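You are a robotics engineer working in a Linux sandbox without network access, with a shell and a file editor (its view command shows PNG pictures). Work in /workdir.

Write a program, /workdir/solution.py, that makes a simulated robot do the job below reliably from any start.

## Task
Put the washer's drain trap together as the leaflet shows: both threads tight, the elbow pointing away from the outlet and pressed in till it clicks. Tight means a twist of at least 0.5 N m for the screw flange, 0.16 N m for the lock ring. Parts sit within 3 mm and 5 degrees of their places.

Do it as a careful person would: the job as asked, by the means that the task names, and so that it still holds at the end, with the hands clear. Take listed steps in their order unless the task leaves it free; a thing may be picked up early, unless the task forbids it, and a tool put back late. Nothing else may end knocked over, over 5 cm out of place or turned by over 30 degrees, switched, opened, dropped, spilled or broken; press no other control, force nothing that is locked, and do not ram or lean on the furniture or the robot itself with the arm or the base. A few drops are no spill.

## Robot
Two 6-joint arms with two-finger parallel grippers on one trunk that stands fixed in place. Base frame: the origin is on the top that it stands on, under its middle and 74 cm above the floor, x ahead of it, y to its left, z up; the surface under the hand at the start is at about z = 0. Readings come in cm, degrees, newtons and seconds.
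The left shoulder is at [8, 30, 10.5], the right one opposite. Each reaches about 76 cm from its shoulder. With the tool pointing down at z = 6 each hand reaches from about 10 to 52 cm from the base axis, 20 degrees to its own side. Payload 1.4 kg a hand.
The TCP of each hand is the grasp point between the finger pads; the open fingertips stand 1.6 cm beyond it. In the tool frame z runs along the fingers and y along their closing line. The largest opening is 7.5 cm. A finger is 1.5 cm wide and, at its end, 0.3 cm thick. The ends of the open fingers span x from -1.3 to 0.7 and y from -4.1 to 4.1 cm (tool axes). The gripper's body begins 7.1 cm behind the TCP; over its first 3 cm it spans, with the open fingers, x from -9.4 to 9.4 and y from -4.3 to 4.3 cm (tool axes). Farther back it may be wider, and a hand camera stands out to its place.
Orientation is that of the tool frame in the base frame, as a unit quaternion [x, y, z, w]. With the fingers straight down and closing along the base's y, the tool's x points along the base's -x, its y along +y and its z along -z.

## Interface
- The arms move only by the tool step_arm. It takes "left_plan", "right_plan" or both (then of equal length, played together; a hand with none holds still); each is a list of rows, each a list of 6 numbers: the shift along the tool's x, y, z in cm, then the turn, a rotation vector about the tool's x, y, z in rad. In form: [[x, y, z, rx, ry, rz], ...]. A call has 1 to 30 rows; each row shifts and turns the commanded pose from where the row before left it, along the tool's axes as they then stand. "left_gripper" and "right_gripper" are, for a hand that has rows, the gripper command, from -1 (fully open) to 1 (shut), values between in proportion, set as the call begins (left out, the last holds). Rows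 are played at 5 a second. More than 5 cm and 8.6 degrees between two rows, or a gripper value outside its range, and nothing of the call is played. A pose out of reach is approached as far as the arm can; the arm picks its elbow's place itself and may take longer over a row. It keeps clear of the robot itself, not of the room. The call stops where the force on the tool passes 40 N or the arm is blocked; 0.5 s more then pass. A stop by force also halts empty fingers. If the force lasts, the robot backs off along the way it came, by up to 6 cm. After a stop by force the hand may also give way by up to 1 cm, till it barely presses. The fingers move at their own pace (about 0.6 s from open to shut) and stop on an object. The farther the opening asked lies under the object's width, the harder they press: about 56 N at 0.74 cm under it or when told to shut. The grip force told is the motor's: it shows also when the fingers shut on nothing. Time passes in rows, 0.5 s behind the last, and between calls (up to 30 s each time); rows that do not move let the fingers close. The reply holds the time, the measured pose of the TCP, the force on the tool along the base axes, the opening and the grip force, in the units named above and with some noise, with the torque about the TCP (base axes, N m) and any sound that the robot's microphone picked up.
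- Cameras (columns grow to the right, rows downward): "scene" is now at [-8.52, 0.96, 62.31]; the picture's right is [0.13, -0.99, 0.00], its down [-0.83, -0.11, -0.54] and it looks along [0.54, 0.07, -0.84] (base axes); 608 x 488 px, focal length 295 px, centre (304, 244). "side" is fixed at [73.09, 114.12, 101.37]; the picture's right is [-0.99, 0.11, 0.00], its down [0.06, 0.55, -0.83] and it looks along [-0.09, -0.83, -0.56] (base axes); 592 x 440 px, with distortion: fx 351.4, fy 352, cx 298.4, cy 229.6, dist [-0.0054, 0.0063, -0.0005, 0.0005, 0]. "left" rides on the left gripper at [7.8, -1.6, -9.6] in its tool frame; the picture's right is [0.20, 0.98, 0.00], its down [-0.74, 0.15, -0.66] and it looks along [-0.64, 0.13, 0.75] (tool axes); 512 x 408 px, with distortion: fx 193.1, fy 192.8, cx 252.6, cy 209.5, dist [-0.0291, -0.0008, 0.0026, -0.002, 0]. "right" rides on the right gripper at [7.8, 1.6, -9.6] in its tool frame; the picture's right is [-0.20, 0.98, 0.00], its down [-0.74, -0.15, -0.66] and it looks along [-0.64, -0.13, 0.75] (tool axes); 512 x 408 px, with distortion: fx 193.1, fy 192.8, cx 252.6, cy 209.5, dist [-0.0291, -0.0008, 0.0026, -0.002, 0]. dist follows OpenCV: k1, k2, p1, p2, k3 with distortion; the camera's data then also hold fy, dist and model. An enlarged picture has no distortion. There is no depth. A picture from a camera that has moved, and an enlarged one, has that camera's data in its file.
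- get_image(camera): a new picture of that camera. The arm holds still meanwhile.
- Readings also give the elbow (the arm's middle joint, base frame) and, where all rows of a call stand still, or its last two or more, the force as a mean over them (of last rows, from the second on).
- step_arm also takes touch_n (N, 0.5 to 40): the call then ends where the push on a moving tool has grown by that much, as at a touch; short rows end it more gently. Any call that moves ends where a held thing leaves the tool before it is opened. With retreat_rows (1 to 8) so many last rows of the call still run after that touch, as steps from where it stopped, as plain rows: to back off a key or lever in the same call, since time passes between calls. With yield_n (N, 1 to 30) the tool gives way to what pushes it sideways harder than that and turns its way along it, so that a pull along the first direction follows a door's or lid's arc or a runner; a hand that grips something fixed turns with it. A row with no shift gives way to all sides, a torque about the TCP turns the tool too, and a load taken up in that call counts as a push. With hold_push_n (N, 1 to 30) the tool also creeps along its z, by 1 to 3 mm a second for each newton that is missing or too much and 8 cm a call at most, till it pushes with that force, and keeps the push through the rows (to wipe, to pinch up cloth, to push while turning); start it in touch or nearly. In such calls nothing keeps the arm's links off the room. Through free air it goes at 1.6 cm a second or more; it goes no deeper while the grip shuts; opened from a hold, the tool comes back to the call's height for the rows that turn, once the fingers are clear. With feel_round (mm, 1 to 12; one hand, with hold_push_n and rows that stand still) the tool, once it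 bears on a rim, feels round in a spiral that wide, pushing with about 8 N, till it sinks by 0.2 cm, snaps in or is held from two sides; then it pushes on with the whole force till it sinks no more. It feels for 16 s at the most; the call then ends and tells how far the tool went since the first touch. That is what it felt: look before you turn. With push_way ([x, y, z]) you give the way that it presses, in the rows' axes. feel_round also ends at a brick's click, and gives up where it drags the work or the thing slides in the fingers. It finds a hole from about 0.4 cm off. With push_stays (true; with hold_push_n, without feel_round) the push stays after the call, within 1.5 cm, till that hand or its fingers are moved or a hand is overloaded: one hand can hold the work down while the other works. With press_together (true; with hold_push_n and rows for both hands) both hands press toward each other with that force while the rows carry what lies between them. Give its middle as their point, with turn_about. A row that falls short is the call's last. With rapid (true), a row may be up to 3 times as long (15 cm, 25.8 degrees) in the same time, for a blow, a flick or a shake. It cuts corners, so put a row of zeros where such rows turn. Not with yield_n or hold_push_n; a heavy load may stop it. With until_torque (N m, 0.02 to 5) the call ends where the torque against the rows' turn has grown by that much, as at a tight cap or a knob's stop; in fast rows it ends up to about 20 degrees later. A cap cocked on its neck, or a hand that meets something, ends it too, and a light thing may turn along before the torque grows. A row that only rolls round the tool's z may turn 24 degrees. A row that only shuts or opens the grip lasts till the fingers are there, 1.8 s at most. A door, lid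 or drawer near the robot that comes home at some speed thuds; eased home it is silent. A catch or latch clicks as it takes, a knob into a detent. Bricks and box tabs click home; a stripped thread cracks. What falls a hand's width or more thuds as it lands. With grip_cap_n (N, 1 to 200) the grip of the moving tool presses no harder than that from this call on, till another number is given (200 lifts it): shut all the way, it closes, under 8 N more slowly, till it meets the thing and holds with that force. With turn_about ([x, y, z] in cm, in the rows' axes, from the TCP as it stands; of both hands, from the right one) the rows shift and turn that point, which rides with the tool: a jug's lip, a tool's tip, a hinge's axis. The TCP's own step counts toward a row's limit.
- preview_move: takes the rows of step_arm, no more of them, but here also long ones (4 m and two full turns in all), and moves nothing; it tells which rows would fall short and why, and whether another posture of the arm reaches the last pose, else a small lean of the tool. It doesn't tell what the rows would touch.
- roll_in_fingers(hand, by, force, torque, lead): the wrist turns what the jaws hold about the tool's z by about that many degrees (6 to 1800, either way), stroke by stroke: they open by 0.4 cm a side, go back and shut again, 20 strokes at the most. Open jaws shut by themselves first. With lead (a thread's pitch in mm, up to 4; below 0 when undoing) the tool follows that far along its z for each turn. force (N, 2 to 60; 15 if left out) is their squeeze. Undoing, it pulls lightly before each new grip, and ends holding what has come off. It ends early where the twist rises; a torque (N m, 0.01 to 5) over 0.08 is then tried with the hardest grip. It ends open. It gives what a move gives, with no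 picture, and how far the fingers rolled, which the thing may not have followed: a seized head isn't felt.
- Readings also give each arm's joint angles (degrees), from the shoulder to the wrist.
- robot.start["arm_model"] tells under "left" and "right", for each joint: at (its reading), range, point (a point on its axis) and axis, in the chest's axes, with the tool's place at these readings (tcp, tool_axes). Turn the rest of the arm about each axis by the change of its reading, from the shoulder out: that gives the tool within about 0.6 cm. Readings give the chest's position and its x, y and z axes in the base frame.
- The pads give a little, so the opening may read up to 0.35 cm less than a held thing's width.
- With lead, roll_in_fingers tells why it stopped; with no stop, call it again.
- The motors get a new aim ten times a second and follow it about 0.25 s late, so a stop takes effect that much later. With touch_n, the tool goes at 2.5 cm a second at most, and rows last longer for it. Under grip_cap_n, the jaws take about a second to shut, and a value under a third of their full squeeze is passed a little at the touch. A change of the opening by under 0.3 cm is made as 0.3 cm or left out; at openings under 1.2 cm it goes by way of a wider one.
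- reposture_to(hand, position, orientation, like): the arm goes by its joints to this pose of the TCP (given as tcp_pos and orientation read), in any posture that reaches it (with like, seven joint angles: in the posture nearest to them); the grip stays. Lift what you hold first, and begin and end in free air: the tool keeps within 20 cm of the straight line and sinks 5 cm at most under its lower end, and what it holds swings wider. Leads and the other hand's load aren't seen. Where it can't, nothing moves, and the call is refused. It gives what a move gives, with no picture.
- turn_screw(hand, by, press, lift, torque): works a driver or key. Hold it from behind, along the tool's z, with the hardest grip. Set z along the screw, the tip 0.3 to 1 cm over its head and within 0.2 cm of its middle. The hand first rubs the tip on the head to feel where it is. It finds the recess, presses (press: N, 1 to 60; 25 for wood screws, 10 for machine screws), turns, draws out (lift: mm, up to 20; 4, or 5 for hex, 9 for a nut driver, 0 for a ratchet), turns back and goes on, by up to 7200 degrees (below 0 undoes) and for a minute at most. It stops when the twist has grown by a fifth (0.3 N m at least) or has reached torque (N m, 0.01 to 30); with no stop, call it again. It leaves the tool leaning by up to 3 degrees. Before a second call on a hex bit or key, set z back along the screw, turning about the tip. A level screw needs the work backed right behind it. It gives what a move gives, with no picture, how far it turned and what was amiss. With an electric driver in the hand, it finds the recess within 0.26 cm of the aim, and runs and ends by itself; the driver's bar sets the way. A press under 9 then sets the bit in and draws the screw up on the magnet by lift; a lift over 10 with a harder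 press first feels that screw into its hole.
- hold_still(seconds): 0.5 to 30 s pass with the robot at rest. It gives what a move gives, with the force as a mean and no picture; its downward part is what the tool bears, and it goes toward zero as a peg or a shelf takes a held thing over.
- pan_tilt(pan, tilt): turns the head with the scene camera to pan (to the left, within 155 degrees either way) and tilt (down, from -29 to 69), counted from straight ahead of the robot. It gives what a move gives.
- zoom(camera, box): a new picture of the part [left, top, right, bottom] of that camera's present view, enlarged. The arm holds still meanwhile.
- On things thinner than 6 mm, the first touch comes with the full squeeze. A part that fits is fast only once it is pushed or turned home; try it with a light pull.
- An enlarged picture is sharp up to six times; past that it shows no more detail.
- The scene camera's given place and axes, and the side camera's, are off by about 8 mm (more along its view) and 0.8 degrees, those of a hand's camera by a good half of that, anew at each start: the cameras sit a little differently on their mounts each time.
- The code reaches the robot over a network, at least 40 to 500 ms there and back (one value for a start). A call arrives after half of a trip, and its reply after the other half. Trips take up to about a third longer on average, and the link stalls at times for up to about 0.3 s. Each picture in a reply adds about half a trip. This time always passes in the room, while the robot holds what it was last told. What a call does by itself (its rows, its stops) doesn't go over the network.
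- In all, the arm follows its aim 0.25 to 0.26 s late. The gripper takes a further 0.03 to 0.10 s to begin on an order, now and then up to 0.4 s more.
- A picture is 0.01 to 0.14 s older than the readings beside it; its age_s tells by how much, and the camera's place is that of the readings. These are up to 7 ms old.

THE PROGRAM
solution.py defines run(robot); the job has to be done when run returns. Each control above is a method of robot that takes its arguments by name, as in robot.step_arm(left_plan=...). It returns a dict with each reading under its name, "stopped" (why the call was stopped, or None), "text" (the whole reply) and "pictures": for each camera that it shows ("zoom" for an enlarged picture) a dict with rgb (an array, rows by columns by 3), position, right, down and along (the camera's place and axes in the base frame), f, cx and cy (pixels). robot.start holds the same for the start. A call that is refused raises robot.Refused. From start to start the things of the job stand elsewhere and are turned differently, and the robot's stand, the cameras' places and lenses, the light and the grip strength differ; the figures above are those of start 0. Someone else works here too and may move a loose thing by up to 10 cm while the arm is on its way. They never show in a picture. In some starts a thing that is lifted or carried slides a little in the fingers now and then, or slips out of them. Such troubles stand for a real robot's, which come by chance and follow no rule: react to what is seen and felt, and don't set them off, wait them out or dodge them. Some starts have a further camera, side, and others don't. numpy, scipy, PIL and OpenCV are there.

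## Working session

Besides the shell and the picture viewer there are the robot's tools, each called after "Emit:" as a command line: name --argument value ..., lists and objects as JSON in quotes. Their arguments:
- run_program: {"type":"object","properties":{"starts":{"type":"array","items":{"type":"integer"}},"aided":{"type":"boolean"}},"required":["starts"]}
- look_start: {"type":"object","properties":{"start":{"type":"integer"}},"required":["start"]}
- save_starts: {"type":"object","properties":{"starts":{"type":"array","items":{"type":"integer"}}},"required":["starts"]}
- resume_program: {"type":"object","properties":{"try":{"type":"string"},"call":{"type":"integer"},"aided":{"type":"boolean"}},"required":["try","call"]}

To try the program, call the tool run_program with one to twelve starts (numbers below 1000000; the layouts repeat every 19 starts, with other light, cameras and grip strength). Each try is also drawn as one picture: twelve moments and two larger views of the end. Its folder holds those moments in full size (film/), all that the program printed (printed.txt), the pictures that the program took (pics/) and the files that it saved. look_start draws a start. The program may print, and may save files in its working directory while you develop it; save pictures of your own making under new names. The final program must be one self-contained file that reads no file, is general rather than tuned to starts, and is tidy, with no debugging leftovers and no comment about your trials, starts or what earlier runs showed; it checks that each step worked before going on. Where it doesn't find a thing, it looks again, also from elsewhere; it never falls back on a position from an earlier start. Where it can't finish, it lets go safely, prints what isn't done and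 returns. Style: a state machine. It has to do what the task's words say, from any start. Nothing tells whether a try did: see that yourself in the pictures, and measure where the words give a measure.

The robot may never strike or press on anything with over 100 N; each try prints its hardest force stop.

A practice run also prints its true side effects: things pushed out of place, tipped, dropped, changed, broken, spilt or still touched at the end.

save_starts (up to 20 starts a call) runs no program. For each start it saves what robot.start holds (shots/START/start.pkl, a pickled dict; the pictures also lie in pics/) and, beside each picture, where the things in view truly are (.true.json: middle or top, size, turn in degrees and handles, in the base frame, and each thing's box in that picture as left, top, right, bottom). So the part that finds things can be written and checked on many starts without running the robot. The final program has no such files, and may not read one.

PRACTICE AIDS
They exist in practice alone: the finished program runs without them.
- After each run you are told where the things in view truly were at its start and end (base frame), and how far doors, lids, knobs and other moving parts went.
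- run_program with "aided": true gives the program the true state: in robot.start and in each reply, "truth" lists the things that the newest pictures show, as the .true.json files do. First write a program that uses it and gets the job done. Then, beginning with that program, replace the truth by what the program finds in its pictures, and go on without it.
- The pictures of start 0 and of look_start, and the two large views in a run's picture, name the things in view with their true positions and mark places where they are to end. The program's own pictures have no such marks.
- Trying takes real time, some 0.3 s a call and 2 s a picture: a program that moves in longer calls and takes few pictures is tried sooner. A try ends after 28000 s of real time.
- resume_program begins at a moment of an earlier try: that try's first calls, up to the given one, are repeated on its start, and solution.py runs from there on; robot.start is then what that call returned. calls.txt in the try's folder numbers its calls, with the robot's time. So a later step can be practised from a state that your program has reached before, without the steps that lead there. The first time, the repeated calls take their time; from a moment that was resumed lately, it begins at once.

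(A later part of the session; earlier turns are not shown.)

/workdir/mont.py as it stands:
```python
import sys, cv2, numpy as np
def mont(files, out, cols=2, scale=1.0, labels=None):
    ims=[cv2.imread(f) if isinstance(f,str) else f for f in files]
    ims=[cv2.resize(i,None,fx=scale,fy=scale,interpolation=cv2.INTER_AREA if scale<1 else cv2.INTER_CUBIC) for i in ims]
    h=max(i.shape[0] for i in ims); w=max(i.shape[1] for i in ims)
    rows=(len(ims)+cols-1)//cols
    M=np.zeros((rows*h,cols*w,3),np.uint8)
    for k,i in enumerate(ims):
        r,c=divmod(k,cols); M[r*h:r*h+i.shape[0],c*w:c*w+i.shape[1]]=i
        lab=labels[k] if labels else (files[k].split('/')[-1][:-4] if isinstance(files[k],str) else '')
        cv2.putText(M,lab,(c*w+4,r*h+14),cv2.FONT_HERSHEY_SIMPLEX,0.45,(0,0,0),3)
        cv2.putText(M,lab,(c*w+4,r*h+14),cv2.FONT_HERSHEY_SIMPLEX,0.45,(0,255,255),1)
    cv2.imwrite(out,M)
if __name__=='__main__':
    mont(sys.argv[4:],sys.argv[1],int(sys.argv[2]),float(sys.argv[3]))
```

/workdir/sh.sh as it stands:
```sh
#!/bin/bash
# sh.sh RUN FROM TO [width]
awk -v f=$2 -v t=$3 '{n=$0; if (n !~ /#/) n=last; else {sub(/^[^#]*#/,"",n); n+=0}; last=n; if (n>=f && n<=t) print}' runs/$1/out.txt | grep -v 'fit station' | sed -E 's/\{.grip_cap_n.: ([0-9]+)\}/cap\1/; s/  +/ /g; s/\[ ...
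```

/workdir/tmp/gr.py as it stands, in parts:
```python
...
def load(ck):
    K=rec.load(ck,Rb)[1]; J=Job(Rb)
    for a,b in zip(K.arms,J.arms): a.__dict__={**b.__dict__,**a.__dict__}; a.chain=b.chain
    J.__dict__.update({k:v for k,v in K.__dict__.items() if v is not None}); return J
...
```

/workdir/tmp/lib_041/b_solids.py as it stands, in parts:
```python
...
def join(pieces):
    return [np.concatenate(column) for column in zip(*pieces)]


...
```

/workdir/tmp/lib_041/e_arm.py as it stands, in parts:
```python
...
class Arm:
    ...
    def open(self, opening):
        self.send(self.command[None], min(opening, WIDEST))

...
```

```bash
cd /workdir; python - <<'E'
import json,glob,numpy as np
np.set_printoptions(suppress=True,precision=1,linewidth=200)
for s in range(19):
    f=sorted(glob.glob('shots/%d/pics/*.true.json'%s))
    th={}
    for g in f:
        d=json.load(open(g)); d=d if isinstance(d,list) else d.get('things',d)
        for t in d: th[t['name']]=t
    if s==0: print([t for n,t in th.items() if 'leaf' in n or 'board' in n]); print(list(th))
    B=np.array(th['trap board'].get('middle',th['trap board'].get('centre')))*[1,1,0]+[2,0,0]
    print(s,B[:2],' '.join('%s%s'%(n[:6],(np.array(t.get('middle',t.get('centre',t.get('top'))))-B)[:2]) for n,t in th.items() if 'board' not in n and 'pot' not in n))
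E
```

```text
[{'name': 'trap board', 'centre': [34.5, 7.0, 1.5], 'size': [60.0, 27.0, 2.9], 'yaw': -90.0, 'tilt': 0, 'foot_top_z': [0.0, 2.9], 'box': [318, 240, 420, 343]}, {'name': 'trap leaflet', 'centre': [62.7, 10.8, 13.3], 'size': [42.0, 19.3, 26.5], 'yaw': -94.0, 'tilt': 0, 'foot_top_z': [0.0, 26.5], 'box': [271, 211, 325, 337]}]
['water seal cup', 'flange gasket', 'odour pipe', 'lint basket', 'rubber bush', 'screw flange', 'lock ring', 'hose elbow', 'yellow t-shirt', 'trap pot', 'trap board', 'trap leaflet']
0 [36.5  7. ] water [  8.4 -17.6] flange[ 3.5 21. ] odour [  4.  -27.3] lint b[-11.5  12.5] rubber[-22.6  12.7] screw [ -8.  -22.8] lock r[-14.6  25.3] hose e[-20.2  -2. ] yellow[ -1.5 -55.1] trap l[26.2  3.8]
1 [36.5 -3. ] water [  7.8 -17.8] flange[ 3.5 21. ] odour [  4.8 -28.1] lint b[-21.5   9.8] rubber[-25.4   2.1] screw [ -8.  -22.8] lock r[-13.8  24.5] hose e[-18.3  -5. ] trap l[24.2 -7.9] yellow[ -1.5 -55.1] clothe[29.1 10.2]
2 [36.5 -3. ] water [  2.8 -13.1] flange[ 3.5 21. ] odour [  6.5 -24.5] lint b[-13.7  12.2] rubber[-18.7   0. ] screw [ -8.  -22.8] lock r[-10.   28.1] hose e[-20.9 -10.4] yellow[ -1.5 -55.1] trap l[27.   5.4]
3 [36.5  7. ] water [  8.2 -15.7] flange[ 3.5 21. ] odour [ -4.1 -15.1] lint b[-20.7  11.5] rubber[-18.3   1.7] screw [-16.5 -22.7] lock r[-16.8  27.7] hose e[-21.3  -7.5] yellow[ -1.5 -55.1] trap l[25.2  7.8]
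4 [36.5 -8. ] water [  9.1 -13.8] flange[ 3.5 21. ] odour [ 10.3 -22.3] lint b[-19.2   3.7] rubber[-15.1  11.2] screw [-11.2 -22.7] hose e[-21.   -7.3] trap l[25.7 -7.6] yellow[ -1.5 -55.1]
5 [36.5  2. ] water [  3.3 -17.1] flange[ 3.5 21. ] odour [ -1.8 -25.4] lint b[-21.5   4.5] rubber[-23.3  13.6] screw [-15.  -21.7] lock r[-11.9  20.8] hose e[-16.   -6.4] yellow[ -1.5 -55.1] trap l[26.2  6.8]
6 [36.5 -3. ] water [  8.9 -13.1] flange[ 3.5 21. ] odour [  3.5 -22.3] lint b[-19.2  14.3] rubber[-23.5   4.5] screw [ -8.5 -20.9] lock r[-7.8 24.6] hose e[-20.6  -6. ] yellow[ -1.5 -55.1] trap l[27.7 -5.1] clothe[29.1 10.2]
7 [36.5  2. ] water [  6.  -14.5] flange[ 3.5 21. ] odour [  0.9 -21.7] lint b[-20.9   1.6] rubber[-12.   4.] screw [-10.2 -21.4] lock r[-10.1  20.4] hose e[-20.7  -7. ] yellow[ -1.5 -55.1] trap l[28.9 -4.1] clip-o[-9.5 39. ] airer [ 5.3 35.3]
8 [36.5 -3. ] water [  9.3 -21. ] flange[ 3.5 21. ] odour [ -3.6 -22.1] lint b[-26.2  11.7] rubber[-16.3   3.6] screw [-16.8 -23.3] lock r[-8.5 26.7] hose e[-12.   -7.2] yellow[ -1.5 -55.1] trap l[25.   5.6]
9 [36.5  7. ] water [  4.8 -15.2] flange[ 3.5 21. ] odour [  2.2 -25.4] lint b[-21.1  15. ] rubber[-23.    4.8] screw [-12.6 -21.5] lock r[-16.4  26. ] hose e[-21.7  -4.4] yellow[ -1.5 -55.1] trap l[27.2  0.8]
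10 [36.5 -3. ] water [  3.8 -15.4] flange[ 3.5 21. ] odour [  2.2 -24.5] lint b[-21.9   1.5] rubber[-12.4  13.9] screw [-11.5 -22.3] lock r[-10.7  27. ] hose e[-20.6  -8.9] yellow[ -1.5 -55.1] trap l[25.7  6.6] folded[29.4 10.5] folded[29.1 10.3] clothe[29.1 10.2]
11 [36.5 -3. ] water [  6.  -14.5] flange[ 3.5 21. ] odour [  6.4 -24.4] lint b[-23.8   0. ] rubber[-12.   4.] screw [ -6.8 -21.8] lock r[-11.6  22.2] hose e[-18.9  -9.1] yellow[ -1.5 -55.1] trap l[27.7 -5.7]
12 [31.5 -3. ] water [  4.5 -18.2] flange[ 3.5 21. ] odour [ 11.3 -27.2] lint b[-14.8   2.9] rubber[-23.7  11.6] screw [ -8.  -22.8] lock r[-16.5  27.3] hose e[-13.  -10.1] yellow[ -1.5 -55.1] trap l[27.2  3.7] airer [ 5.3 27.9] clip-o[-9.5 39. ]
13 [ 36.5 -13. ] water [  8.1 -13.9] flange[ 3.5 21. ] odour [  3.8 -22.1] lint b[-20.1  12.5] rubber[-13.8   2.2] screw [-16.7 -20.5] lock r[-7.1 26.4] hose e[-20.7  -6.9] trap l[24.   3.5] yellow[ -1.5 -55.1]
14 [31.5  7. ] water [  8.1 -14.2] flange[ 3.5 21. ] odour [ 11.  -27.3] lint b[-24.2   8.1] rubber[-21.8   0.7] screw [ -8.  -22.8] lock r[-8.7 27.5] hose e[-12.   -7.2] yellow[ -1.5 -55.1] trap l[28.6  6.9] clothe[29.1 10.2]
15 [36.5 -3. ] water [  6.  -14.5] flange[ 3.5 21. ] odour [ 10.5 -22.8] lint b[-24.4  15.1] rubber[-23.2   1.4] screw [ -4.3 -18.5] lock r[-14.4  20.6] hose e[-17.  -14.8] yellow[ -1.5 -55.1] trap l[29.1  1.8]
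16 [36.5 -3. ] water [  3.5 -15.9] flange[ 3.5 21. ] odour [  1.1 -25.5] lint b[-18.9   9.2] rubber[-19.6   1.3] screw [-13.9 -22.9] lock r[-13.9  19.9] hose e[-19.2  -9.2] yellow[ -1.5 -55.1] trap l[27.1  4.7]
17 [36.5 -3. ] water [  0.6 -27.6] flange[ 3.5 21. ] odour [ -2.6 -16.7] lint b[-25.4   0.9] rubber[-24.1   9.5] screw [-15.2 -22.8] lock r[-14.6  21. ] hose e[-15.7  -8.1] trap l[25.  -5.5] yellow[ -1.5 -55.1] clothe[29.1 10.2]
18 [36.5 -8. ] water [ -1.2 -16.4] flange[ 3.5 21. ] odour [  9.8 -18.6] lint b[-12.9  15.4] rubber[-23.5  12.7] screw [-13.4 -20.8] lock r[-11.2  23.3] hose e[-19.2  -4.3] trap l[26.6 -4.8] yellow[ -1.5 -55.1]
```

```bash
cd /workdir; ls runs/041_start14 | head -80 | tr '\n' ' '; ls runs/041_start14/film; grep -n "PRINT\|^DROP" runs/041_start14/out.txt | cut -c1-170 | head -40
```

```text
calls.txt ck_0000_cup_start.pkl ck_0010_cup_get_bearings.pkl ck_0043_cup_take_stock.pkl ck_0071_cup_pick.pkl ck_0085_cup_carry.pkl ck_0087_cup_recover.pkl ck_0090_cup_find_again.pkl ck_0094_cup_pick.pkl ck_0114_cup_carry.pkl ck_0121_cup_align.pkl ck_0121_cup_set_down.pkl ck_0128_cup_find_again.pkl ck_0133_cup_pick.pkl ck_0133_pipe_pick.pkl ck_0153_pipe_recover.pkl ck_0157_pipe_find_again.pkl ck_0231_pipe_recover.pkl ck_0234_pipe_find_again.pkl ck_0306_pipe_recover.pkl ck_0309_pipe_find_again.pkl ck_0379_pipe_recover.pkl ck_0382_pipe_find_again.pkl ck_0450_elbow_pick.pkl ck_0450_pipe_give_up.pkl ck_0466_elbow_carry.pkl ck_0468_elbow_recover.pkl ck_0471_elbow_find_again.pkl ck_0475_elbow_pick.pkl ck_0490_elbow_carry.pkl ck_0496_elbow_align.pkl ck_0496_elbow_set_down.pkl ck_0504_elbow_find_again.pkl ck_0511_elbow_pick.pkl ck_0511_flange_pick.pkl ck_0528_flange_carry.pkl ck_0530_flange_recover.pkl ck_0533_flange_find_again.pkl ck_0537_flange_pick.pkl ck_0552_flange_carry.pkl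 ck_0558_flange_align.pkl ck_0558_flange_set_down.pkl ck_0565_flange_find_again.pkl ck_0572_flange_pick.pkl ck_0572_gasket_pick.pkl ck_0572_gasket_recover.pkl ck_0575_gasket_find_again.pkl ck_0579_gasket_pick.pkl ck_0579_gasket_recover.pkl ck_0582_gasket_find_again.pkl ck_0586_gasket_pick.pkl ck_0606_gasket_carry.pkl ck_0608_gasket_recover.pkl ck_0611_gasket_find_again.pkl ck_0615_gasket_pick.pkl ck_0628_gasket_carry.pkl ck_0634_gasket_align.pkl ck_0634_gasket_set_down.pkl ck_0641_gasket_find_again.pkl ck_0646_bush_pick.pkl ck_0646_gasket_pick.pkl ck_0666_bush_carry.pkl ck_0668_bush_recover.pkl ck_0671_bush_find_again.pkl ck_0675_bush_pick.pkl ck_0689_bush_carry.pkl ck_0694_bush_align.pkl ck_0694_bush_set_down.pkl ck_0700_bush_find_again.pkl ck_0705_bush_pick.pkl ck_0705_lockring_pick.pkl ck_0722_lockring_carry.pkl ck_0724_lockring_recover.pkl ck_0727_lockring_find_again.pkl ck_0731_lockring_pick.pkl ck_0752_lockring_carry.pkl ck_0757_lockring_align.pkl ck_0757_lockring_set_down.pkl ck_0763_lockring_find_again.pkl ck_0768_basket_pick.pkl 00_0s.png
01_55s.png
02_109s.png
03_186s.png
04_293s.png
05_458s.png
06_700s.png
07_869s.png
08_1073s.png
09_1328s.png
10_1636s.png
11_1963s.png
98:DROP start cup z12.7 [ 6.87 -9.88 18.45]
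142:DROP result cup z12.7 TRUE [  7.9 -11.5   3.7] t0 y126.0 -> align setbacks 1 calls 34
179:PRINT Setback: the right hand lost what it held.
266:PRINT Setback: the pipe was not found.
352:PRINT Setback: the pipe was not found.
436:PRINT Setback: the pipe was not found.
518:PRINT Setback: the pipe was not found.
521:DROP pipe not picked
543:DROP start elbow z10.9 [-12.35  -4.07  15.02]
580:DROP result elbow z10.9 TRUE [-14.8  -9.6   2.1] t76 y2.0 -> align setbacks 1 calls 28
623:DROP start flange z10.0 [ -3.97 -16.23  13.78]
663:DROP result flange z10.0 TRUE [ -5.1 -18.9   3.3] t0 y-84.0 -> align setbacks 1 calls 28
685:PRINT Setback: no way to take the gasket.
696:PRINT Setback: no way to take the gasket.
730:DROP start gasket z13.5 [ 7.32 15.3  15.87]
763:DROP result gasket z13.5 TRUE [ 4.  16.1  2.2] t10 y-71.0 -> align setbacks 1 calls 26
803:DROP start bush z9.7 [-13.81  -0.8   12.94]
841:DROP result bush z9.7 TRUE [-17.7  -0.4   1.1] t0 y-72.0 -> align setbacks 1 calls 26
878:DROP start lock ring z9.0 [-4.37 22.9  11.18]
923:DROP result lock ring z9.0 TRUE [-6.3 25.6  2.6] t0 y-24.0 -> align setbacks 1 calls 33
975:DROP start basket z7.9 [-13.48   6.29  12.48]
1024:DROP result basket z7.9 TRUE [-20.5   3.8   1.8] t80 y96.0 -> align setbacks 1 calls 39
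1069:DROP start cup z11.5 [  5.69 -12.83  17.42]
1110:DROP result cup z11.5 TRUE [  5.7 -14.    3.7] t0 y109.0 -> align setbacks 1 calls 31
1155:PRINT Setback: no way to take the pipe.
1228:PRINT Setback: the pipe was not found.
1300:PRINT Setback: the pipe was not found.
1372:PRINT Setback: the pipe was not found.
1444:PRINT Setback: the pipe was not found.
1447:DROP pipe not picked
```

```bash
cd /workdir; python - <<'E'
import json,glob,numpy as np
np.set_printoptions(suppress=True,precision=1,linewidth=200)
for s in range(19):
    f=sorted(glob.glob('shots/%d/pics/*.true.json'%s))
    th={}
    for g in f:
        d=json.load(open(g)); d=d if isinstance(d,list) else d.get('things',d)
        for t in d: th[t['name']]=t
    B=np.array(th['trap board']['centre'])*[1,1,0]+[2,0,0]
    t=th['trap leaflet']; print(s,np.array(t['centre'])-B,t['size'],t['yaw'])
E
ls runs/041_start14/dbg | awk -F_ '$1>=153 && $1<=231' | head -30; python mont.py tmp/m.png 2 1.0 runs/041_start14/film/04_293s.png runs/041_start4/film/11*.png
```

```text
0 [26.2  3.8 13.3] [42.0, 19.3, 26.5] -94.0
1 [24.2 -7.9 13.3] [42.0, 19.3, 26.5] -90.0
2 [27.   5.4 13.3] [42.0, 19.3, 26.5] -95.0
3 [25.2  7.8 13.3] [42.0, 19.3, 26.5] -90.0
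4 [25.7 -7.6 13.3] [42.0, 19.3, 26.5] -88.0
5 [26.2  6.8 13.3] [42.0, 19.3, 26.5] -91.0
6 [27.7 -5.1 13.3] [42.0, 19.3, 26.5] -88.0
7 [28.9 -4.1 13.3] [42.0, 19.3, 26.5] -90.0
8 [25.   5.6 13.3] [42.0, 19.3, 26.5] -92.0
9 [27.2  0.8 13.3] [42.0, 19.3, 26.5] -86.0
10 [25.7  6.6 13.3] [42.0, 19.3, 26.5] -90.0
11 [27.7 -5.7 13.3] [42.0, 19.3, 26.5] -99.0
12 [27.2  3.7 13.3] [42.0, 19.3, 26.5] -85.0
13 [24.   3.5 13.3] [42.0, 19.3, 26.5] -88.0
14 [28.6  6.9 13.3] [42.0, 19.3, 26.5] -96.0
15 [29.1  1.8 13.3] [42.0, 19.3, 26.5] -96.0
16 [27.1  4.7 13.3] [42.0, 19.3, 26.5] -86.0
17 [25.  -5.5 13.3] [42.0, 19.3, 26.5] -87.0
18 [26.6 -4.8 13.3] [42.0, 19.3, 26.5] -92.0
0161_040_pipe_0.jpg
0161_041_pipe_0.jpg
0161_042_pipe_0.jpg
0163_043_pipe_0.jpg
0163_044_pipe_0.jpg
0163_045_pipe_0.jpg
0165_046_pipe_0.jpg
0165_047_pipe_0.jpg
0165_048_pipe_0.jpg
0180_049_pipe_0.jpg
0180_050_pipe_0.jpg
0180_051_pipe_0.jpg
0182_052_pipe_0.jpg
0182_053_pipe_0.jpg
0182_054_pipe_0.jpg
0184_055_pipe_0.jpg
0184_056_pipe_0.jpg
0184_057_pipe_0.jpg
0200_058_pipe_0.jpg
0200_059_pipe_0.jpg
0200_060_pipe_0.jpg
0202_061_pipe_0.jpg
0202_062_pipe_0.jpg
0202_063_pipe_0.jpg
0204_064_pipe_0.jpg
0204_065_pipe_0.jpg
0204_066_pipe_0.jpg
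0223_067_pipe_0.jpg
0223_068_pipe_0.jpg
0223_069_pipe_0.jpg
```

View /workdir/tmp/m.png

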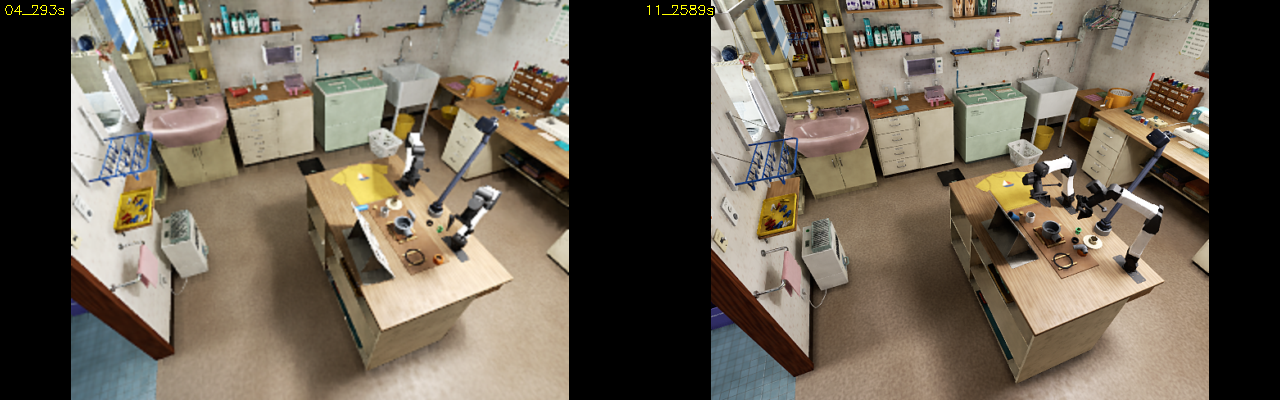

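```bash
cd /workdir; for r in runs/04[01]_start* runs/03[679]_start*; do n=$(grep -c "is not where it was" $r/out.txt); [ $n -gt 0 ] && { echo "== $r $n"; grep -B12 -A14 -m1 "is not where it was" $r/out.txt | grep "fit " | grep -v station | sed -E 's/.*fit ([a-z ]+) v.*TRUE/\1/' | uniq | head -4; }; done 2>/dev/null | head -70; echo; for r in runs/04[01]_start* runs/03[679]_start*; do grep -H "lost what\|not in the fingers\|not seen in the fing" $r/out.txt | cut -c1-120 | uniq -c; done 2>/dev/null | head -30
```

```text
== runs/040_start32 1
elbow [-22.6  -0.4   1.7] t97 y145.0
== runs/041_start11 1
gasket [ 4.9 14.8  2.1] t9 y-75.0
gasket [ 1.  15.6  1.8] t6 y-74.0
== runs/041_start3 2
gasket [ 3.2 20.8  2.4] t0 y-97.0
== runs/041_start5 1
cup [  4.7 -16.8   3.7] t0 y96.0
cup [ -1.2 -15.1   3.7] t0 y97.0
== runs/037_start21 1
gasket [-0.2  0.2 10.1] t1 y-57.0
flange [ -8.  -22.8   3.3] t0 y-90.0
flange [ -0.4 -19.5   3.3] t0 y-92.0
== runs/037_start23 8
bush [-12.4  10.3   2. ] t0 y47.0
== runs/037_start31 1
lock ring [-16.   27.9   2.4] t14 y-83.0

      1 runs/040_start32/out.txt:PRINT Setback: the right hand lost what it held.
      1 runs/040_start47/out.txt:PRINT Setback: the right hand lost what it held.
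      2 runs/041_start1/out.txt:PRINT Setback: the right hand lost what it held.
      1 runs/041_start14/out.txt:PRINT Setback: the right hand lost what it held.
      1 runs/041_start4/out.txt:PRINT Setback: the right hand lost what it held.
      1 runs/041_start7/out.txt:PRINT Setback: the left hand lost what it held.
      1 runs/041_start9/out.txt:PRINT Setback: the bush is not in the fingers.
      2 runs/036_start15/out.txt:PRINT Setback: the cup is not seen in the fingers.
      1 runs/036_start5/out.txt:PRINT Setback: the cup is not in the fingers.
      2 runs/036_start5/out.txt:PRINT Setback: the cup is not seen in the fingers.
      8 runs/036_start5/out.txt:PRINT Setback: the pipe is not seen in the fingers.
      7 runs/036_start8/out.txt:PRINT Setback: the pipe is not seen in the fingers.
      1 runs/037_start21/out.txt:PRINT Setback: the elbow is not in the fingers.
      1 runs/037_start27/out.txt:PRINT Setback: the flange is not in the fingers.
      1 runs/037_start28/out.txt:PRINT Setback: the pipe is not in the fingers.
```

```bash
cd /workdir; cat lib/c_vision.py; sed -n 1,400p lib/b_solids.py | grep -n "^class\|^def\|    def " 
```

```text
from b_solids import *


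# ------------------------------------------------------------------------------------------------------------ vision

def above(value, width):
    return .5 + .5 * np.tanh(value / width)


# How well a pixel suits each colour, from log(red / green), log(blue / green) and its brightness among the rest.
TINTS = {
    'blue': lambda r, b, light: above(b - r - .55, .25),
    'green': lambda r, b, light: above(-r - b - .4, .2) * above(-r - .1, .15) * above(-b - .05, .15),
    'orange': lambda r, b, light: above(r - .36, .12) * above(-b - .68, .22),
    'grey': lambda r, b, light: above(b - r + .22, .14) * above(.55 - b + r, .2) * above(r + b + .3, .15)
    * above(light - .35, .15),
    'white': lambda r, b, light: above(b - r + .28, .13) * above(.4 - b + r, .2) * above(r + b + .3, .15)
    * above(light - .7, .3),
    'cream': lambda r, b, light: above(b - r + .42, .13) * above(.05 - b + r, .13) * above(r + .15, .1)
    * above(light - .8, .3),
    'black': lambda r, b, light: above(.55 - light, .2) * above(b - r + .55, .25),
}


def camera_pose(picture):
    axes = np.array([picture['right'], picture['down'], picture['along']]).T
    return pose(Rotation.from_matrix(axes).as_matrix(), picture['position'])


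class View:
    """An undistorted picture, the pose it was taken from, how sure that pose is and what stood in the way."""

    def __init__(self, picture, camera, slack, blockers, cast):
        self.image = cv2.GaussianBlur(np.asarray(picture['rgb'], np.float32), (0, 0), .9)
        self.f, self.middle = picture['f'], np.array([picture['cx'], picture['cy']]) - .5
        self.size = np.array(self.image.shape[1::-1])
        self.camera, self.slack, self.blockers, self.cast = camera, slack, blockers, cast
        self.tints, self.maps = {}, {}

    def project(self, points):
        local = apply(inv(self.camera), points)
        return local[..., :2] / np.maximum(local[..., 2:], 1e-3) * self.f + self.middle

    def depth(self, points):
        return (points - self.camera[:3, 3]) @ self.camera[:3, 2]

    def shows(self, points, but=None):
        """Which points lie in the picture with nothing in front of them, the shape `but` aside."""
        pixels = self.project(points)
        seen = ((pixels > 3) & (pixels < self.size - 4)).all(1) & (self.depth(points) > 2)
        for shape, T in self.blockers:
            if shape is not but and seen.any():
                back = inv(T)
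                seen[seen] = shape.hits(apply(back, self.camera[:3, 3]), apply(back, points[seen])) > 1
        return seen

    def chroma(self):
        log = np.log(self.image + 12)
        return log[..., ::2] - log[..., 1:2]

    def likeness(self, tint):
        if tint not in self.tints:
            red, blue = np.moveaxis(self.chroma() - self.cast, 2, 0)
            light = self.image.mean(2) + 8
            self.tints[tint] = TINTS[tint](red, blue, light / np.percentile(light, 60)).astype(np.float32)
        return self.tints[tint]

    def edge_maps(self, scale):
        """Agreement of a shrunk picture with an edge in each of twelve directions."""
        if scale not in self.maps:
            small = cv2.resize(self.image, None, fx=scale, fy=scale, interpolation=cv2.INTER_AREA)
            gx, gy = cv2.Sobel(small, -1, 1, 0, scale=1 / 8), cv2.Sobel(small, -1, 0, 1, scale=1 / 8)
            xx, yy, xy = [g.mean(2) * 125 / (small.mean(2) + 25) for g in (gx * gx, gy * gy, gx * gy)]
            angle = np.arange(12)[:, None, None] * np.pi / 6
            maps = ((xx - yy) * np.cos(angle) + 2 * xy * np.sin(angle)) / (xx + yy + 36)
            self.maps[scale] = np.maximum(maps, .3 * maps).astype(np.float32)
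        return self.maps[scale]


def sample(image, pixels):
    pixels = np.clip(pixels, -1e4, 1e4).astype(np.float32)
    return cv2.remap(image, pixels[..., 0], pixels[..., 1], cv2.INTER_LINEAR, borderMode=cv2.BORDER_REPLICATE)


class Outline:
    """The edges of a shape that a view should show. On the contour the pixel normals point outward."""

    def __init__(self, view, shape, T):
        eye = apply(inv(T), view.camera[:3, 3])
        points, tangents, normals, weights = shape.edges(eye)
        lifted = points + .03 * normals
        keep = weights > 0
        keep[keep] = shape.hits(eye, lifted[keep]) > 1
        in_all = weights[keep].sum()
        keep[keep] = view.shows(apply(T, lifted[keep]), but=shape)
        self.share = weights[keep].sum() / max(in_all, 1e-9)
        points, tangents, weights = points[keep], tangents[keep], weights[keep]
        pixels = view.project(apply(T, points))
        along = (view.project(apply(T, points + .01 * tangents)) - pixels) * 100
        normals, side = unit(along)[:, ::-1] * [1, -1], np.zeros(len(points))
        if shape.tint or shape.plain:
            aside = .06 * normals @ view.camera[:3, :2].T @ T[:3, :3]
            side = 1. * np.isfinite(shape.hits(eye, points - aside)) - np.isfinite(shape.hits(eye, points + aside))
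        used = (side != 0) | (not shape.plain)
        self.index = np.flatnonzero(keep)[used]
        self.points, self.pixels, self.contour = points[used], pixels[used], side[used] != 0
        self.normals = (normals * np.where(side < 0, -1, 1)[:, None])[used]
        self.lengths = (weights * norm(along))[used]
        self.weights = np.minimum(self.lengths, 8) / 8

    def peaks(self, view, tint, reach):
        """Offsets along the normals, and strengths, of the four clearest edges near each point."""
        steps = np.arange(-reach - 3, reach + 4.)
        across = self.pixels[:, None] + steps[:, None] * self.normals[:, None]
        along = self.normals[:, None, ::-1] * [-1.5, 1.5]
        colour = sum(sample(view.image, across + k * along) for k in (-1, 0, 1))[:, 1:-1] / 3
        slope = np.sqrt(((colour[:, 2:] - colour[:, :-2]) ** 2).mean(2) * 31 / (colour[:, 1:-1].mean(2) + 25))
        a, b, c = slope[:, :-2], slope[:, 1:-1], slope[:, 2:]
        offsets = steps[3:-3] + np.clip(.5 * (a - c) / np.minimum(a - 2 * b + c, -1e-6), -1, 1)
        strengths = np.where((b > a) & (b >= c), b * b / (b * b + 20), 0)
        if tint:
            like = sample(view.likeness(tint), across)
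            inner, outer = like[:, :-6], like[:, 6:]
            strengths *= np.where(self.contour[:, None], (.4 + .6 * inner) * (1 - .35 * outer),
                                  .4 + .6 * np.maximum(inner, outer))
        best = np.argsort(-strengths, 1)[:, :4]
        return np.take_along_axis(offsets, best, 1), np.take_along_axis(strengths, best, 1)

    def pull(self, view, T, peaks, width, pivot):
        """Normal equations for a twist of the shape onto the edges within about `width` pixels, and the match."""
        points = apply(T, self.points)
        pixels = view.project(points)
        misses = peaks[0] - ((pixels - self.pixels) * self.normals).sum(1)[:, None]
        trust = peaks[1] * np.exp(-.5 * (misses / width) ** 2)
        miss, trust = misses[np.arange(len(trust)), trust.argmax(1)], trust.max(1) * self.weights
        slope = np.c_[self.normals * view.f, -(self.normals * (pixels - view.middle)).sum(1)]
        slope = slope @ view.camera[:3, :3].T / view.depth(points)[:, None]
        J = np.c_[slope, np.cross(points - pivot, slope)]
        weighted = J.T * trust / (2 * width) ** 2
        return weighted @ J, weighted @ miss, trust.sum()


def slide(view, shape, T, reach, grain):
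    """The best match of a shape moved across the view by up to `reach`, in steps of about `grain`: score, pose."""
    outline = Outline(view, shape, T)
    if len(outline.points) < 12:
        return -1., T
    per_cm = view.f / view.depth(apply(T, shape.centre))
    scale = 1 / max(1, round(per_cm * grain))
    span = max(1, int(reach * per_cm * scale))
    layers, pixels = view.edge_maps(scale), outline.pixels
    layer = (heading_of(outline.normals) / np.pi * 12).round().astype(int) % 12
    weights = outline.lengths / outline.lengths.sum()
    if shape.tint and outline.contour.any():
        like = cv2.resize(view.likeness(shape.tint), layers.shape[:0:-1], interpolation=cv2.INTER_AREA)
        rim, out = pixels[outline.contour], outline.normals[outline.contour] * 1.5 / scale
        share = .4 * weights[outline.contour] / weights[outline.contour].sum()
        layers, pixels = np.concatenate([layers, like[None]]), np.concatenate([pixels, rim - out, rim + out])
        layer, weights = np.r_[layer, np.full(2 * len(rim), 12)], np.r_[weights, share, -share]
    u, v = np.clip((pixels + .5) * scale, 0, np.array(layers.shape[:0:-1]) - 1).astype(int).T
    windows = sliding_window_view(np.pad(layers, ((0, 0), (span, span), (span, span))), (2 * span + 1,) * 2, (1, 2))
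    scores = np.tensordot(weights.astype(np.float32), windows[layer, v, u], 1)
    step = (np.array(np.unravel_index(scores.argmax(), scores.shape))[::-1] - span) / scale / per_cm
    return float(scores.max()), pose(p=view.camera[:3, :2] @ step) @ T


@dataclass
class Fit:
    pose: np.ndarray
    score: float            # how well the edges match, 0 to 1, in the views that show the shape
    share: float            # how much of the outline the best view shows
    evidence: float         # the length of matched edges, less a toll on all that should show
    information: np.ndarray


def best_of(fits):
    return max(fits, key=lambda found: found.evidence)


def fit(views, shapes, guess, doubt, starts=None, coarse=.15, pivot=None):
    """Fits one pose to the edges in all views. The guess has covariance `doubt`; each view may differ by its slack."""
    shapes = shapes if isinstance(shapes, list) else [shapes] * len(views)
    pivot = shapes[0].centre if pivot is None else pivot
    poses = [guess] + (list(starts) if starts else [guess] * len(views))
    for stage in (1., .6, .35, 0.):
        widths = [max(1.2, 3 * stage, max(stage * coarse, .025) * view.f / max(view.depth(apply(guess, pivot)), 5))
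                  for view in views]
        outlines = [Outline(*each) for each in zip(views, shapes, poses[1:])]
        usable = [k for k, outline in enumerate(outlines) if len(outline.points) >= 12]
        if not usable:
            return Fit(guess, 0., 0., -np.inf, np.zeros((6, 6)))
        peaks = {k: outlines[k].peaks(views[k], shapes[k].tint, int(2.5 * widths[k] + 1)) for k in usable}
        for _ in range(4):
            about = apply(poses[0], pivot)
            A, b = np.zeros((len(poses), 6, len(poses), 6)), np.zeros((len(poses), 6))
            A[0, :, 0] = inv(doubt)
            b[0] = inv(doubt) @ twist_to(poses[0], guess, about)
            information, matched = np.zeros((6, 6)), 0.
            for k, view in enumerate(views, 1):
                tie = inv(view.slack)
                A[0, :, 0] += tie
                A[k, :, k], A[0, :, k], A[k, :, 0] = tie, -tie, -tie
                b[k] = tie @ twist_to(poses[k], poses[0], about)
                b[0] -= b[k]
                if k - 1 in usable:
                    H, g, trust = outlines[k - 1].pull(view, poses[k], peaks[k - 1], widths[k - 1], about)
                    A[k, :, k] += H
                    b[k] += g
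                    information, matched = information + H, matched + trust
            steps = np.linalg.solve(A.reshape(b.size, -1), b.ravel()).reshape(-1, 6)
            poses = [nudge(T, step, about) for T, step in zip(poses, steps)]
    due = sum(outlines[k].weights.sum() for k in usable)
    return Fit(poses[0], matched / due, max(outline.share for outline in outlines), matched - .25 * due, information)


def locate(views, shape, guesses, doubt, reach, grain=.12, broods=0, pivot=None):
    """Slides guesses over the views, tries random variations of the best ones, then fits those that match most."""
    def tried(guess, starts, reach):
        scores, starts = zip(*[slide(view, shape, T, reach, grain) for view, T in zip(views, starts)])
        return sum(scores), guess, starts

    pivot = shape.centre if pivot is None else pivot
    random = np.random.default_rng(0)
    best = sorted((tried(guess, [guess] * len(views), reach) for guess in guesses), key=lambda each: -each[0])[:4]
    for size in np.geomspace(1, .3, broods):
        for _, guess, starts in (best * 20)[:20]:
            twist = size * random.multivariate_normal(np.zeros(6), doubt)
            starts = [nudge(T, twist, apply(T, pivot)) for T in starts]
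            best.append(tried(guess, starts, min(reach, .5 + norm(twist[:3]) + 5 * norm(twist[3:]))))
        best = sorted(best, key=lambda each: -each[0])[:4]
    return best_of([fit(views, shape, guess, doubt, starts, 1.3 * grain, pivot) for _, guess, starts in best[:3]])
9:class Lathe:
12:    def __init__(self, profile):
22:    def revolve(section, count):
25:    def circles(self, eye):
35:    def flanks(self, eye, side):
44:    def edges(self, eye):
47:    def hits(self, eye, points):
59:    def gap(self, points):
66:class Hull:
69:    def __init__(self, corners, lines=(), mark=1.):
82:    def heights(self, points):
85:    def edges(self, eye):
88:    def hits(self, eye, points):
94:    def gap(self, points):
98:def block(xs, ys, zs, mark=0.):
104:class Bend:
107:    def __init__(self, centre, u, v, radius, tube):
115:    def edges(self, eye):
126:    def hits(self, eye, points):
132:    def gap(self, points):
136:class Placed:
139:    def __init__(self, shape, place):
142:    def edges(self, eye):
147:    def hits(self, eye, points):
150:    def gap(self, points):
154:def join(pieces):
158:def bounding_ball(points):
163:class Shape:
166:    def __init__(self, *solids, tint=None, plain=False):
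172:    def edges(self, eye):
175:    def hits(self, eye, points):
183:    def gap(self, points, within=7.):
```

```bash
cd /workdir; cat rec.py; sed -n 60,104p lib/b_solids.py; sed -n 160,192p lib/b_solids.py; ls runs/041_start14/pics | head -12; ls runs/041_start14/pics | wc -l; python mont.py tmp/m.png 3 0.8 runs/041_start14/dbg/0161_040_pipe_0.jpg runs/041_start14/dbg/0163_043_pipe_0.jpg runs/041_start14/dbg/0180_049_pipe_0.jpg $(ls runs/041_start14/pics/*.png | sed -n '3p;4p;5p')
```

```text
"dev: records calls; replays them offline"
import pickle,copy
class Rec:
    def __init__(s,robot):
        s.r=robot; s.start=robot.start; s.Refused=robot.Refused; s.i=0; s.f=open('log.pkl','wb'); s.truth={}; s.put(('start',{},robot.start))
    def put(s,e):
        pickle.dump(e,s.f); s.f.flush()
        if isinstance(e[2],dict):
            for t in e[2].get('truth') or []: s.truth[t['name']]=t
    def __getattr__(s,n):
        f=getattr(s.r,n)
        def g(**k):
            try: r=f(**k)
            except s.Refused as x: s.put((n,k,str(x))); s.i+=1; raise
            s.i+=1; s.put((n,k,r)); return r
        return g
    def save(s): s.f.close()
def entries(path):
    with open(path,'rb') as f:
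        while True:
            try: e=pickle.load(f)
            except EOFError: return
            if isinstance(e,list): yield from e
            else: yield e
class Replay:
    class Refused(Exception): pass
    def __init__(s,path,skip=0):
        s.log=entries(path); s.start=next(s.log)[2]; s.i=0
        for _ in range(skip): s.start=next(s.log)[2]
    def __getattr__(s,n):
        def g(**k):
            s.i+=1; e=next(s.log); assert e[0]==n,(s.i,e[0],n)
            if isinstance(e[2],str): raise s.Refused(e[2])
            return e[2]
        return g
def names():
    import d_things,f_scene
    return {k:v for m in (d_things,f_scene) for k,v in vars(m).items() if isinstance(v,d_things.Shape)}
def dump(obj,path,robot=None):
    N={id(v):k for k,v in names().items()}; N[id(robot)]='robot'
    class P(pickle.Pickler):
        def persistent_id(s,o): return N.get(id(o)) if o is not None else None
    with open(path,'wb') as f: P(f).dump(obj)
def load(path,robot=None):
    N=names(); N['robot']=robot
    class U(pickle.Unpickler):
        def persistent_load(s,k): return N[k]
    return U(open(path,'rb')).load()
TRUE={'cup':'water seal cup','gasket':'flange gasket','flange':'screw flange','pipe':'odour pipe','basket':'lint basket','lock ring':'lock ring','bush':'rubber bush','elbow':'hose elbow'}
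        p, side = np.c_[norm(points[:, :2]), points[:, 2]][:, None] - self.a, self.b - self.a
        t = np.clip((p * side).sum(2) / self.length ** 2, 0, 1)
        crossed = ((p[..., 1] > 0) != (p[..., 1] > side[:, 1])) & ((p * self.normal).sum(2) * side[:, 1] < 0)
        return norm(p - t[..., None] * side).min(1) * np.where(crossed.sum(1) % 2, -1, 1)


class Hull:
    """A convex body; lines are pairs of corners whose edge shows."""

    def __init__(self, corners, lines=(), mark=1.):
        self.skin = np.array(corners, float)
        self.planes = np.unique(ConvexHull(self.skin).equations.round(6), axis=0)
        points, tangents, weights = [np.zeros((0, 3))], [np.zeros((0, 3))], [[]]
        for a, b in (self.skin[list(line)] for line in lines):
            count = int(np.clip(norm(b - a) * 2, 10, 40))
            points.append(a + midpoints(count)[:, None] * (b - a))
            tangents.append(np.tile(unit(b - a), (count, 1)))
            weights.append(np.full(count, mark * norm(b - a) / count))
        points = np.concatenate(points)
        normals = unit((self.heights(points) > -.02) @ self.planes[:, :3])
        self.lines = points, np.concatenate(tangents), normals, np.concatenate(weights)

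    def heights(self, points):
        return points @ self.planes[:, :3].T + self.planes[:, 3]

    def edges(self, eye):
        return self.lines

    def hits(self, eye, points):
        rate = (points - eye) @ self.planes[:, :3].T + 1e-12
        t = -self.heights(eye) / rate
        near, far = np.where(rate < 0, t, -np.inf).max(1), np.where(rate > 0, t, np.inf).min(1)
        return np.where((near < far) & (near > 0), near, np.inf)

    def gap(self, points):
        return self.heights(points).max(1)


def block(xs, ys, zs, mark=0.):
    """A box whose top edges show."""
    corners = [(x, y, z) for z in zs for y in ys for x in xs]
    return Hull(corners, [(4, 5), (5, 7), (7, 6), (6, 4)] if mark else (), mark)


class Bend:
    return centre, norm(points - centre).max() * 1.02


class Shape:
    """Solids that move as one. The tint names its colour; of a plain shape only the contour shows."""

    def __init__(self, *solids, tint=None, plain=False):
        self.solids, self.tint, self.plain = solids, tint, plain
        self.balls = [bounding_ball(solid.skin) for solid in solids]
        self.skin = np.concatenate([solid.skin for solid in solids])
        self.centre, self.radius = bounding_ball(self.skin)

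    def edges(self, eye):
        return join([solid.edges(eye) for solid in self.solids])

    def hits(self, eye, points):
        rays, first = unit(points - eye), np.full(len(points), np.inf)
        for solid, (centre, radius) in zip(self.solids, self.balls):
            near = (rays @ (centre - eye)) ** 2 > norm(centre - eye) ** 2 - radius ** 2
            if near.any():
                first[near] = np.minimum(first[near], solid.hits(eye, points[near]))
        return first

    def gap(self, points, within=7.):
        """Distances to the shape; those above `within` are only lower bounds."""
        least = np.full(len(points), np.inf)
        for solid, (centre, radius) in zip(self.solids, self.balls):
            gap = norm(points - centre) - radius
            near = gap < np.minimum(least, within)
            if near.any():
                gap[near] = solid.gap(points[near])
            least = np.minimum(least, gap)
        return least
000_left.json
000_left.png
000_right.json
000_right.png
000_scene.json
000_scene.png
000_side.json
000_side.png
004_zoom.json
004_zoom.png
007_zoom.json
007_zoom.png
778
```

View /workdir/tmp/m.png

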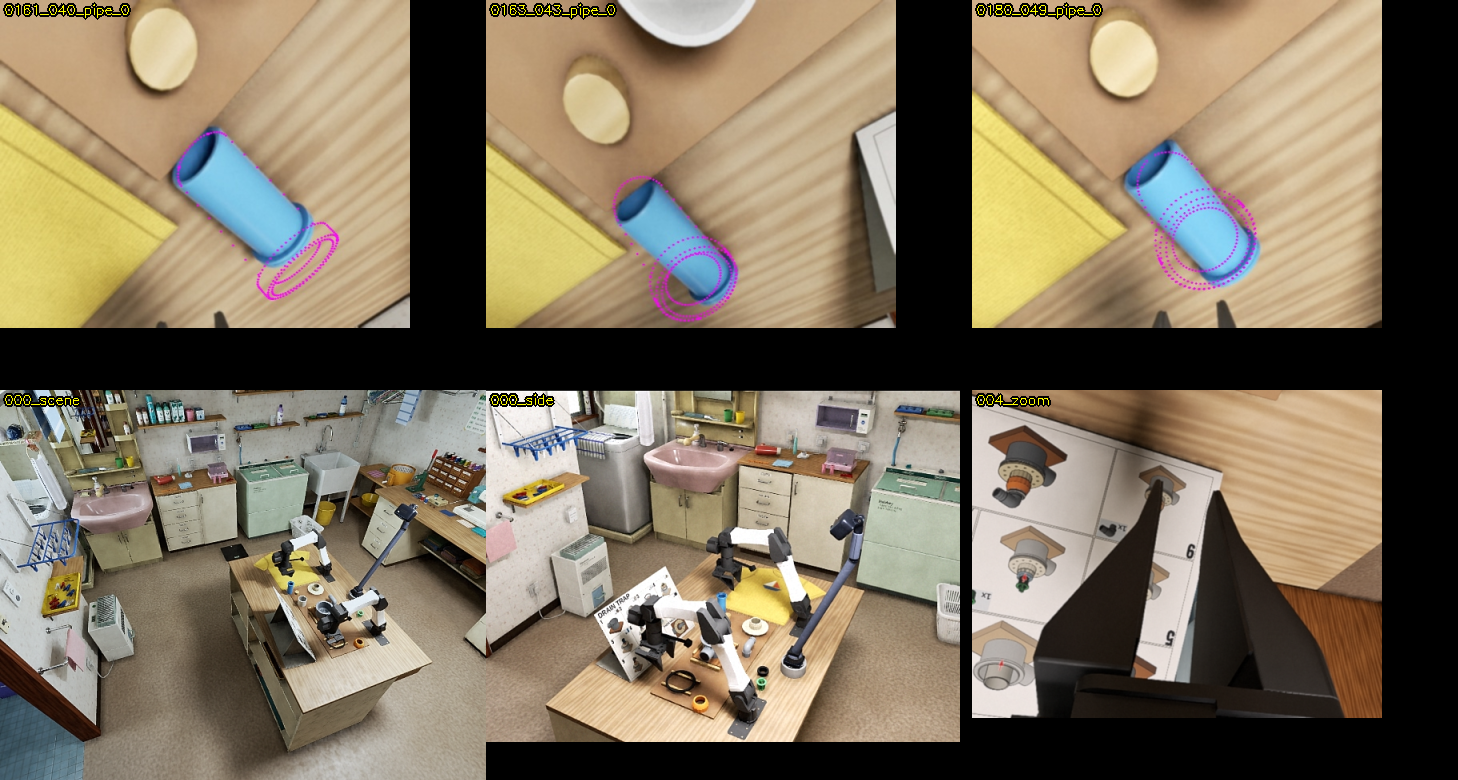

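```bash
cd /workdir; grep -n "no way to take the elbow" runs/041_start9/out.txt | head -2; L=$(grep -n "no way to take the elbow" runs/041_start9/out.txt | head -1 | cut -d: -f1); sed -n "$((L-14)),$((L+3))p" runs/041_start9/out.txt | grep -v "fit station" | cut -c1-190; echo; ./sh.sh 041_start14 455 467 200
```

```text
877:PRINT Setback: no way to take the elbow.
890:PRINT Setback: no way to take the elbow.
== #685 elbow recover cpu121 wall1619 t1004
  #686 r n1  tool(-12.61 7.93 12.59 t128.5@94 y27) w4.29 g0 F[0.5 1.2 0.2] M[ 0.02 -0.02  0.  ] 
  #687 r n1 open5.3  tool(-12.61 7.93 12.59 t128.5@94 y27) w5.30 g0 F[-0.1  2.   0.1] M[ 0.02 -0.03 -0.02] 
  #688 r n6  tool(-14.05 5.91 15.76 t127.9@94 y26) w5.30 g0 F[2.7 4.1 0.4] M[ 0.04 -0.07  0.09] 
== #688 elbow find_again cpu121 wall1623 t1008
  #689 r n4  tool(-13.06 3.50 15.70 t129.8@93 y47) w5.30 g0 F[ 0.   0.4 -2.6] M[ 0.04 -0.1  -0.01] 
  #690 r n21  tool(-14.38 0.55 20.56 t146.3@73 y158) w5.30 g0 F[-2.6 -4.1 -3. ] M[ 0.06 -0.02  0.04] 
  #691 r n4  tool(-13.80 0.24 18.11 t154.3@75 y-175) w5.30 g0 F[0.  0.4 1.2] M[ 0.02 -0.12  0.03] 
  #694 l n8  tool(-20.42 14.67 16.71 t162.6@-52 y-93) w5.59 g0 F[1.1 1.6 1.6] M[ 0.06 -0.08 -0.02] 
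  #695 fit elbow v1 s0.22 e-4 sh1.00 (-18.06 7.72 0.38 t15.0@-118 y138) c[-20.03   8.45   3.4 ] from(-18.04 7.60 0.41 t18.0@-135 y135) TRUE [-19.5   6.3   1.7] t97 y151.0
  #695 fit elbow v1 s0.49 e25 sh0.80 (-19.01 2.75 2.08 t94.7@62 y152) c[-19.47   6.39   1.84] from(-19.23 3.24 2.66 t87.9@67 y141) TRUE [-19.5   6.3   1.7] t97 y151.0
  #695 fit elbow v1 s0.25 e-0 sh0.75 (-21.45 9.05 1.14 t70.0@-22 y-111) c[-19.63   6.01   2.12] from(-21.45 2.50 1.38 t79.0@135 y45) TRUE [-19.5   6.3   1.7] t97 y151.0
== #695 elbow pick cpu124 wall1641 t1020
== #695 elbow pick cpu124 wall1641 t1020
PRINT Setback: no way to take the elbow.
   at approach:244 < pick:112
== #695 elbow recover cpu125 wall1642 t1020
  #696 r n1  tool(-13.83 0.27 17.92 t154.6@76 y-172) w5.30 g0 F[-1.6 -1.5 -0.8] M[ 0.01 -0.04  0.  ] 

 #455 fit elbow v1 s0.40 e19 sh0.96 (-10.58 -4.87 1.62 t20.6@-172 y-91) c[-11.64 -7.15 4.3 ] TRUE [-12. -7.2 3.9] t3 y-90.0
 #456 r n7 tool(-13.31 -6.18 8.69 t140.2@62 y30) w4.72 g0 F[-2. 0.1 3.1] M[-0.06 0.04 -0.06] 
 #457 fit elbow v1 s0.36 e15 sh0.93 (-10.51 -4.85 1.60 t22.2@-171 y-91) c[-11.62 -7.15 4.23] TRUE [-12. -7.2 3.9] t3 y-90.0
 #458 r n3 tool(-12.88 -6.17 7.16 t139.2@62 y27) w4.72 g0 F[-0.4 1.1 3.5] M[0. 0.05 0.01] 
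 #459 r n3 tool(-12.46 -6.11 6.22 t138.9@61 y26) w4.72 g0 F[-0.8 0.1 1.7] M[-0.05 0.02 -0.05] 
 #460 r n1 tool(-12.19 -6.07 5.98 t139.0@61 y26) w4.72 g0 F[-0.8 -0.9 2.6] M[-0.06 0. 0. ] 
 #461 r n1 tool(-12.13 -6.04 5.91 t139.0@61 y26) w4.72 g0 F[-1.7 0.7 2.5] M[-0.07 0.01 -0.08] 
 #462 r n1 tool(-12.11 -6.05 5.89 t139.1@61 y26) w4.72 g0 F[-1.5 1.9 1.5] M[-0.01 -0.01 -0.03] 
 #463 r n1 tool(-12.18 -6.26 5.62 t139.5@61 y26) w4.72 g0 F[-0.9 1.2 0.5] M[-0.06 0.04 -0.02] 
 #464 r n4 open0.0 cap40 tool(-12.56 -6.25 5.80 t139.5@63 y30) w3.13 g38 F[-2.1 -2.2 3.7] M[-0.06 0.14 -0.01] 
 #465 r n6 tool(-12.64 -6.23 9.03 t139.9@63 y31) w3.05 g34 F[-0.6 -0.2 -3.1] M[0.12 0.03 0.04] 
 #466 fit elbow v1 s0.33 e12 sh0.98 (-10.74 -4.96 4.68 t23.0@176 y-95) c[-12.07 -7.01 7.41] TRUE [-12.1 -6.5 7.3] t5 y-95.0
 #466 fit elbow v1 s0.33 e12 sh0.98 (-10.74 -4.95 4.69 t23.2@177 y-95) c[-12.08 -7.01 7.42] TRUE [-12.1 -6.5 7.3] t5 y-95.0
== #466 elbow carry cpu127 wall1163 t782
 #467 r n2 tool(-12.37 -5.42 10.88 t138.4@63 y31) w3.05 g34 F[1.1 0.1 -2.5] M[0.11 0. -0.06] 
```

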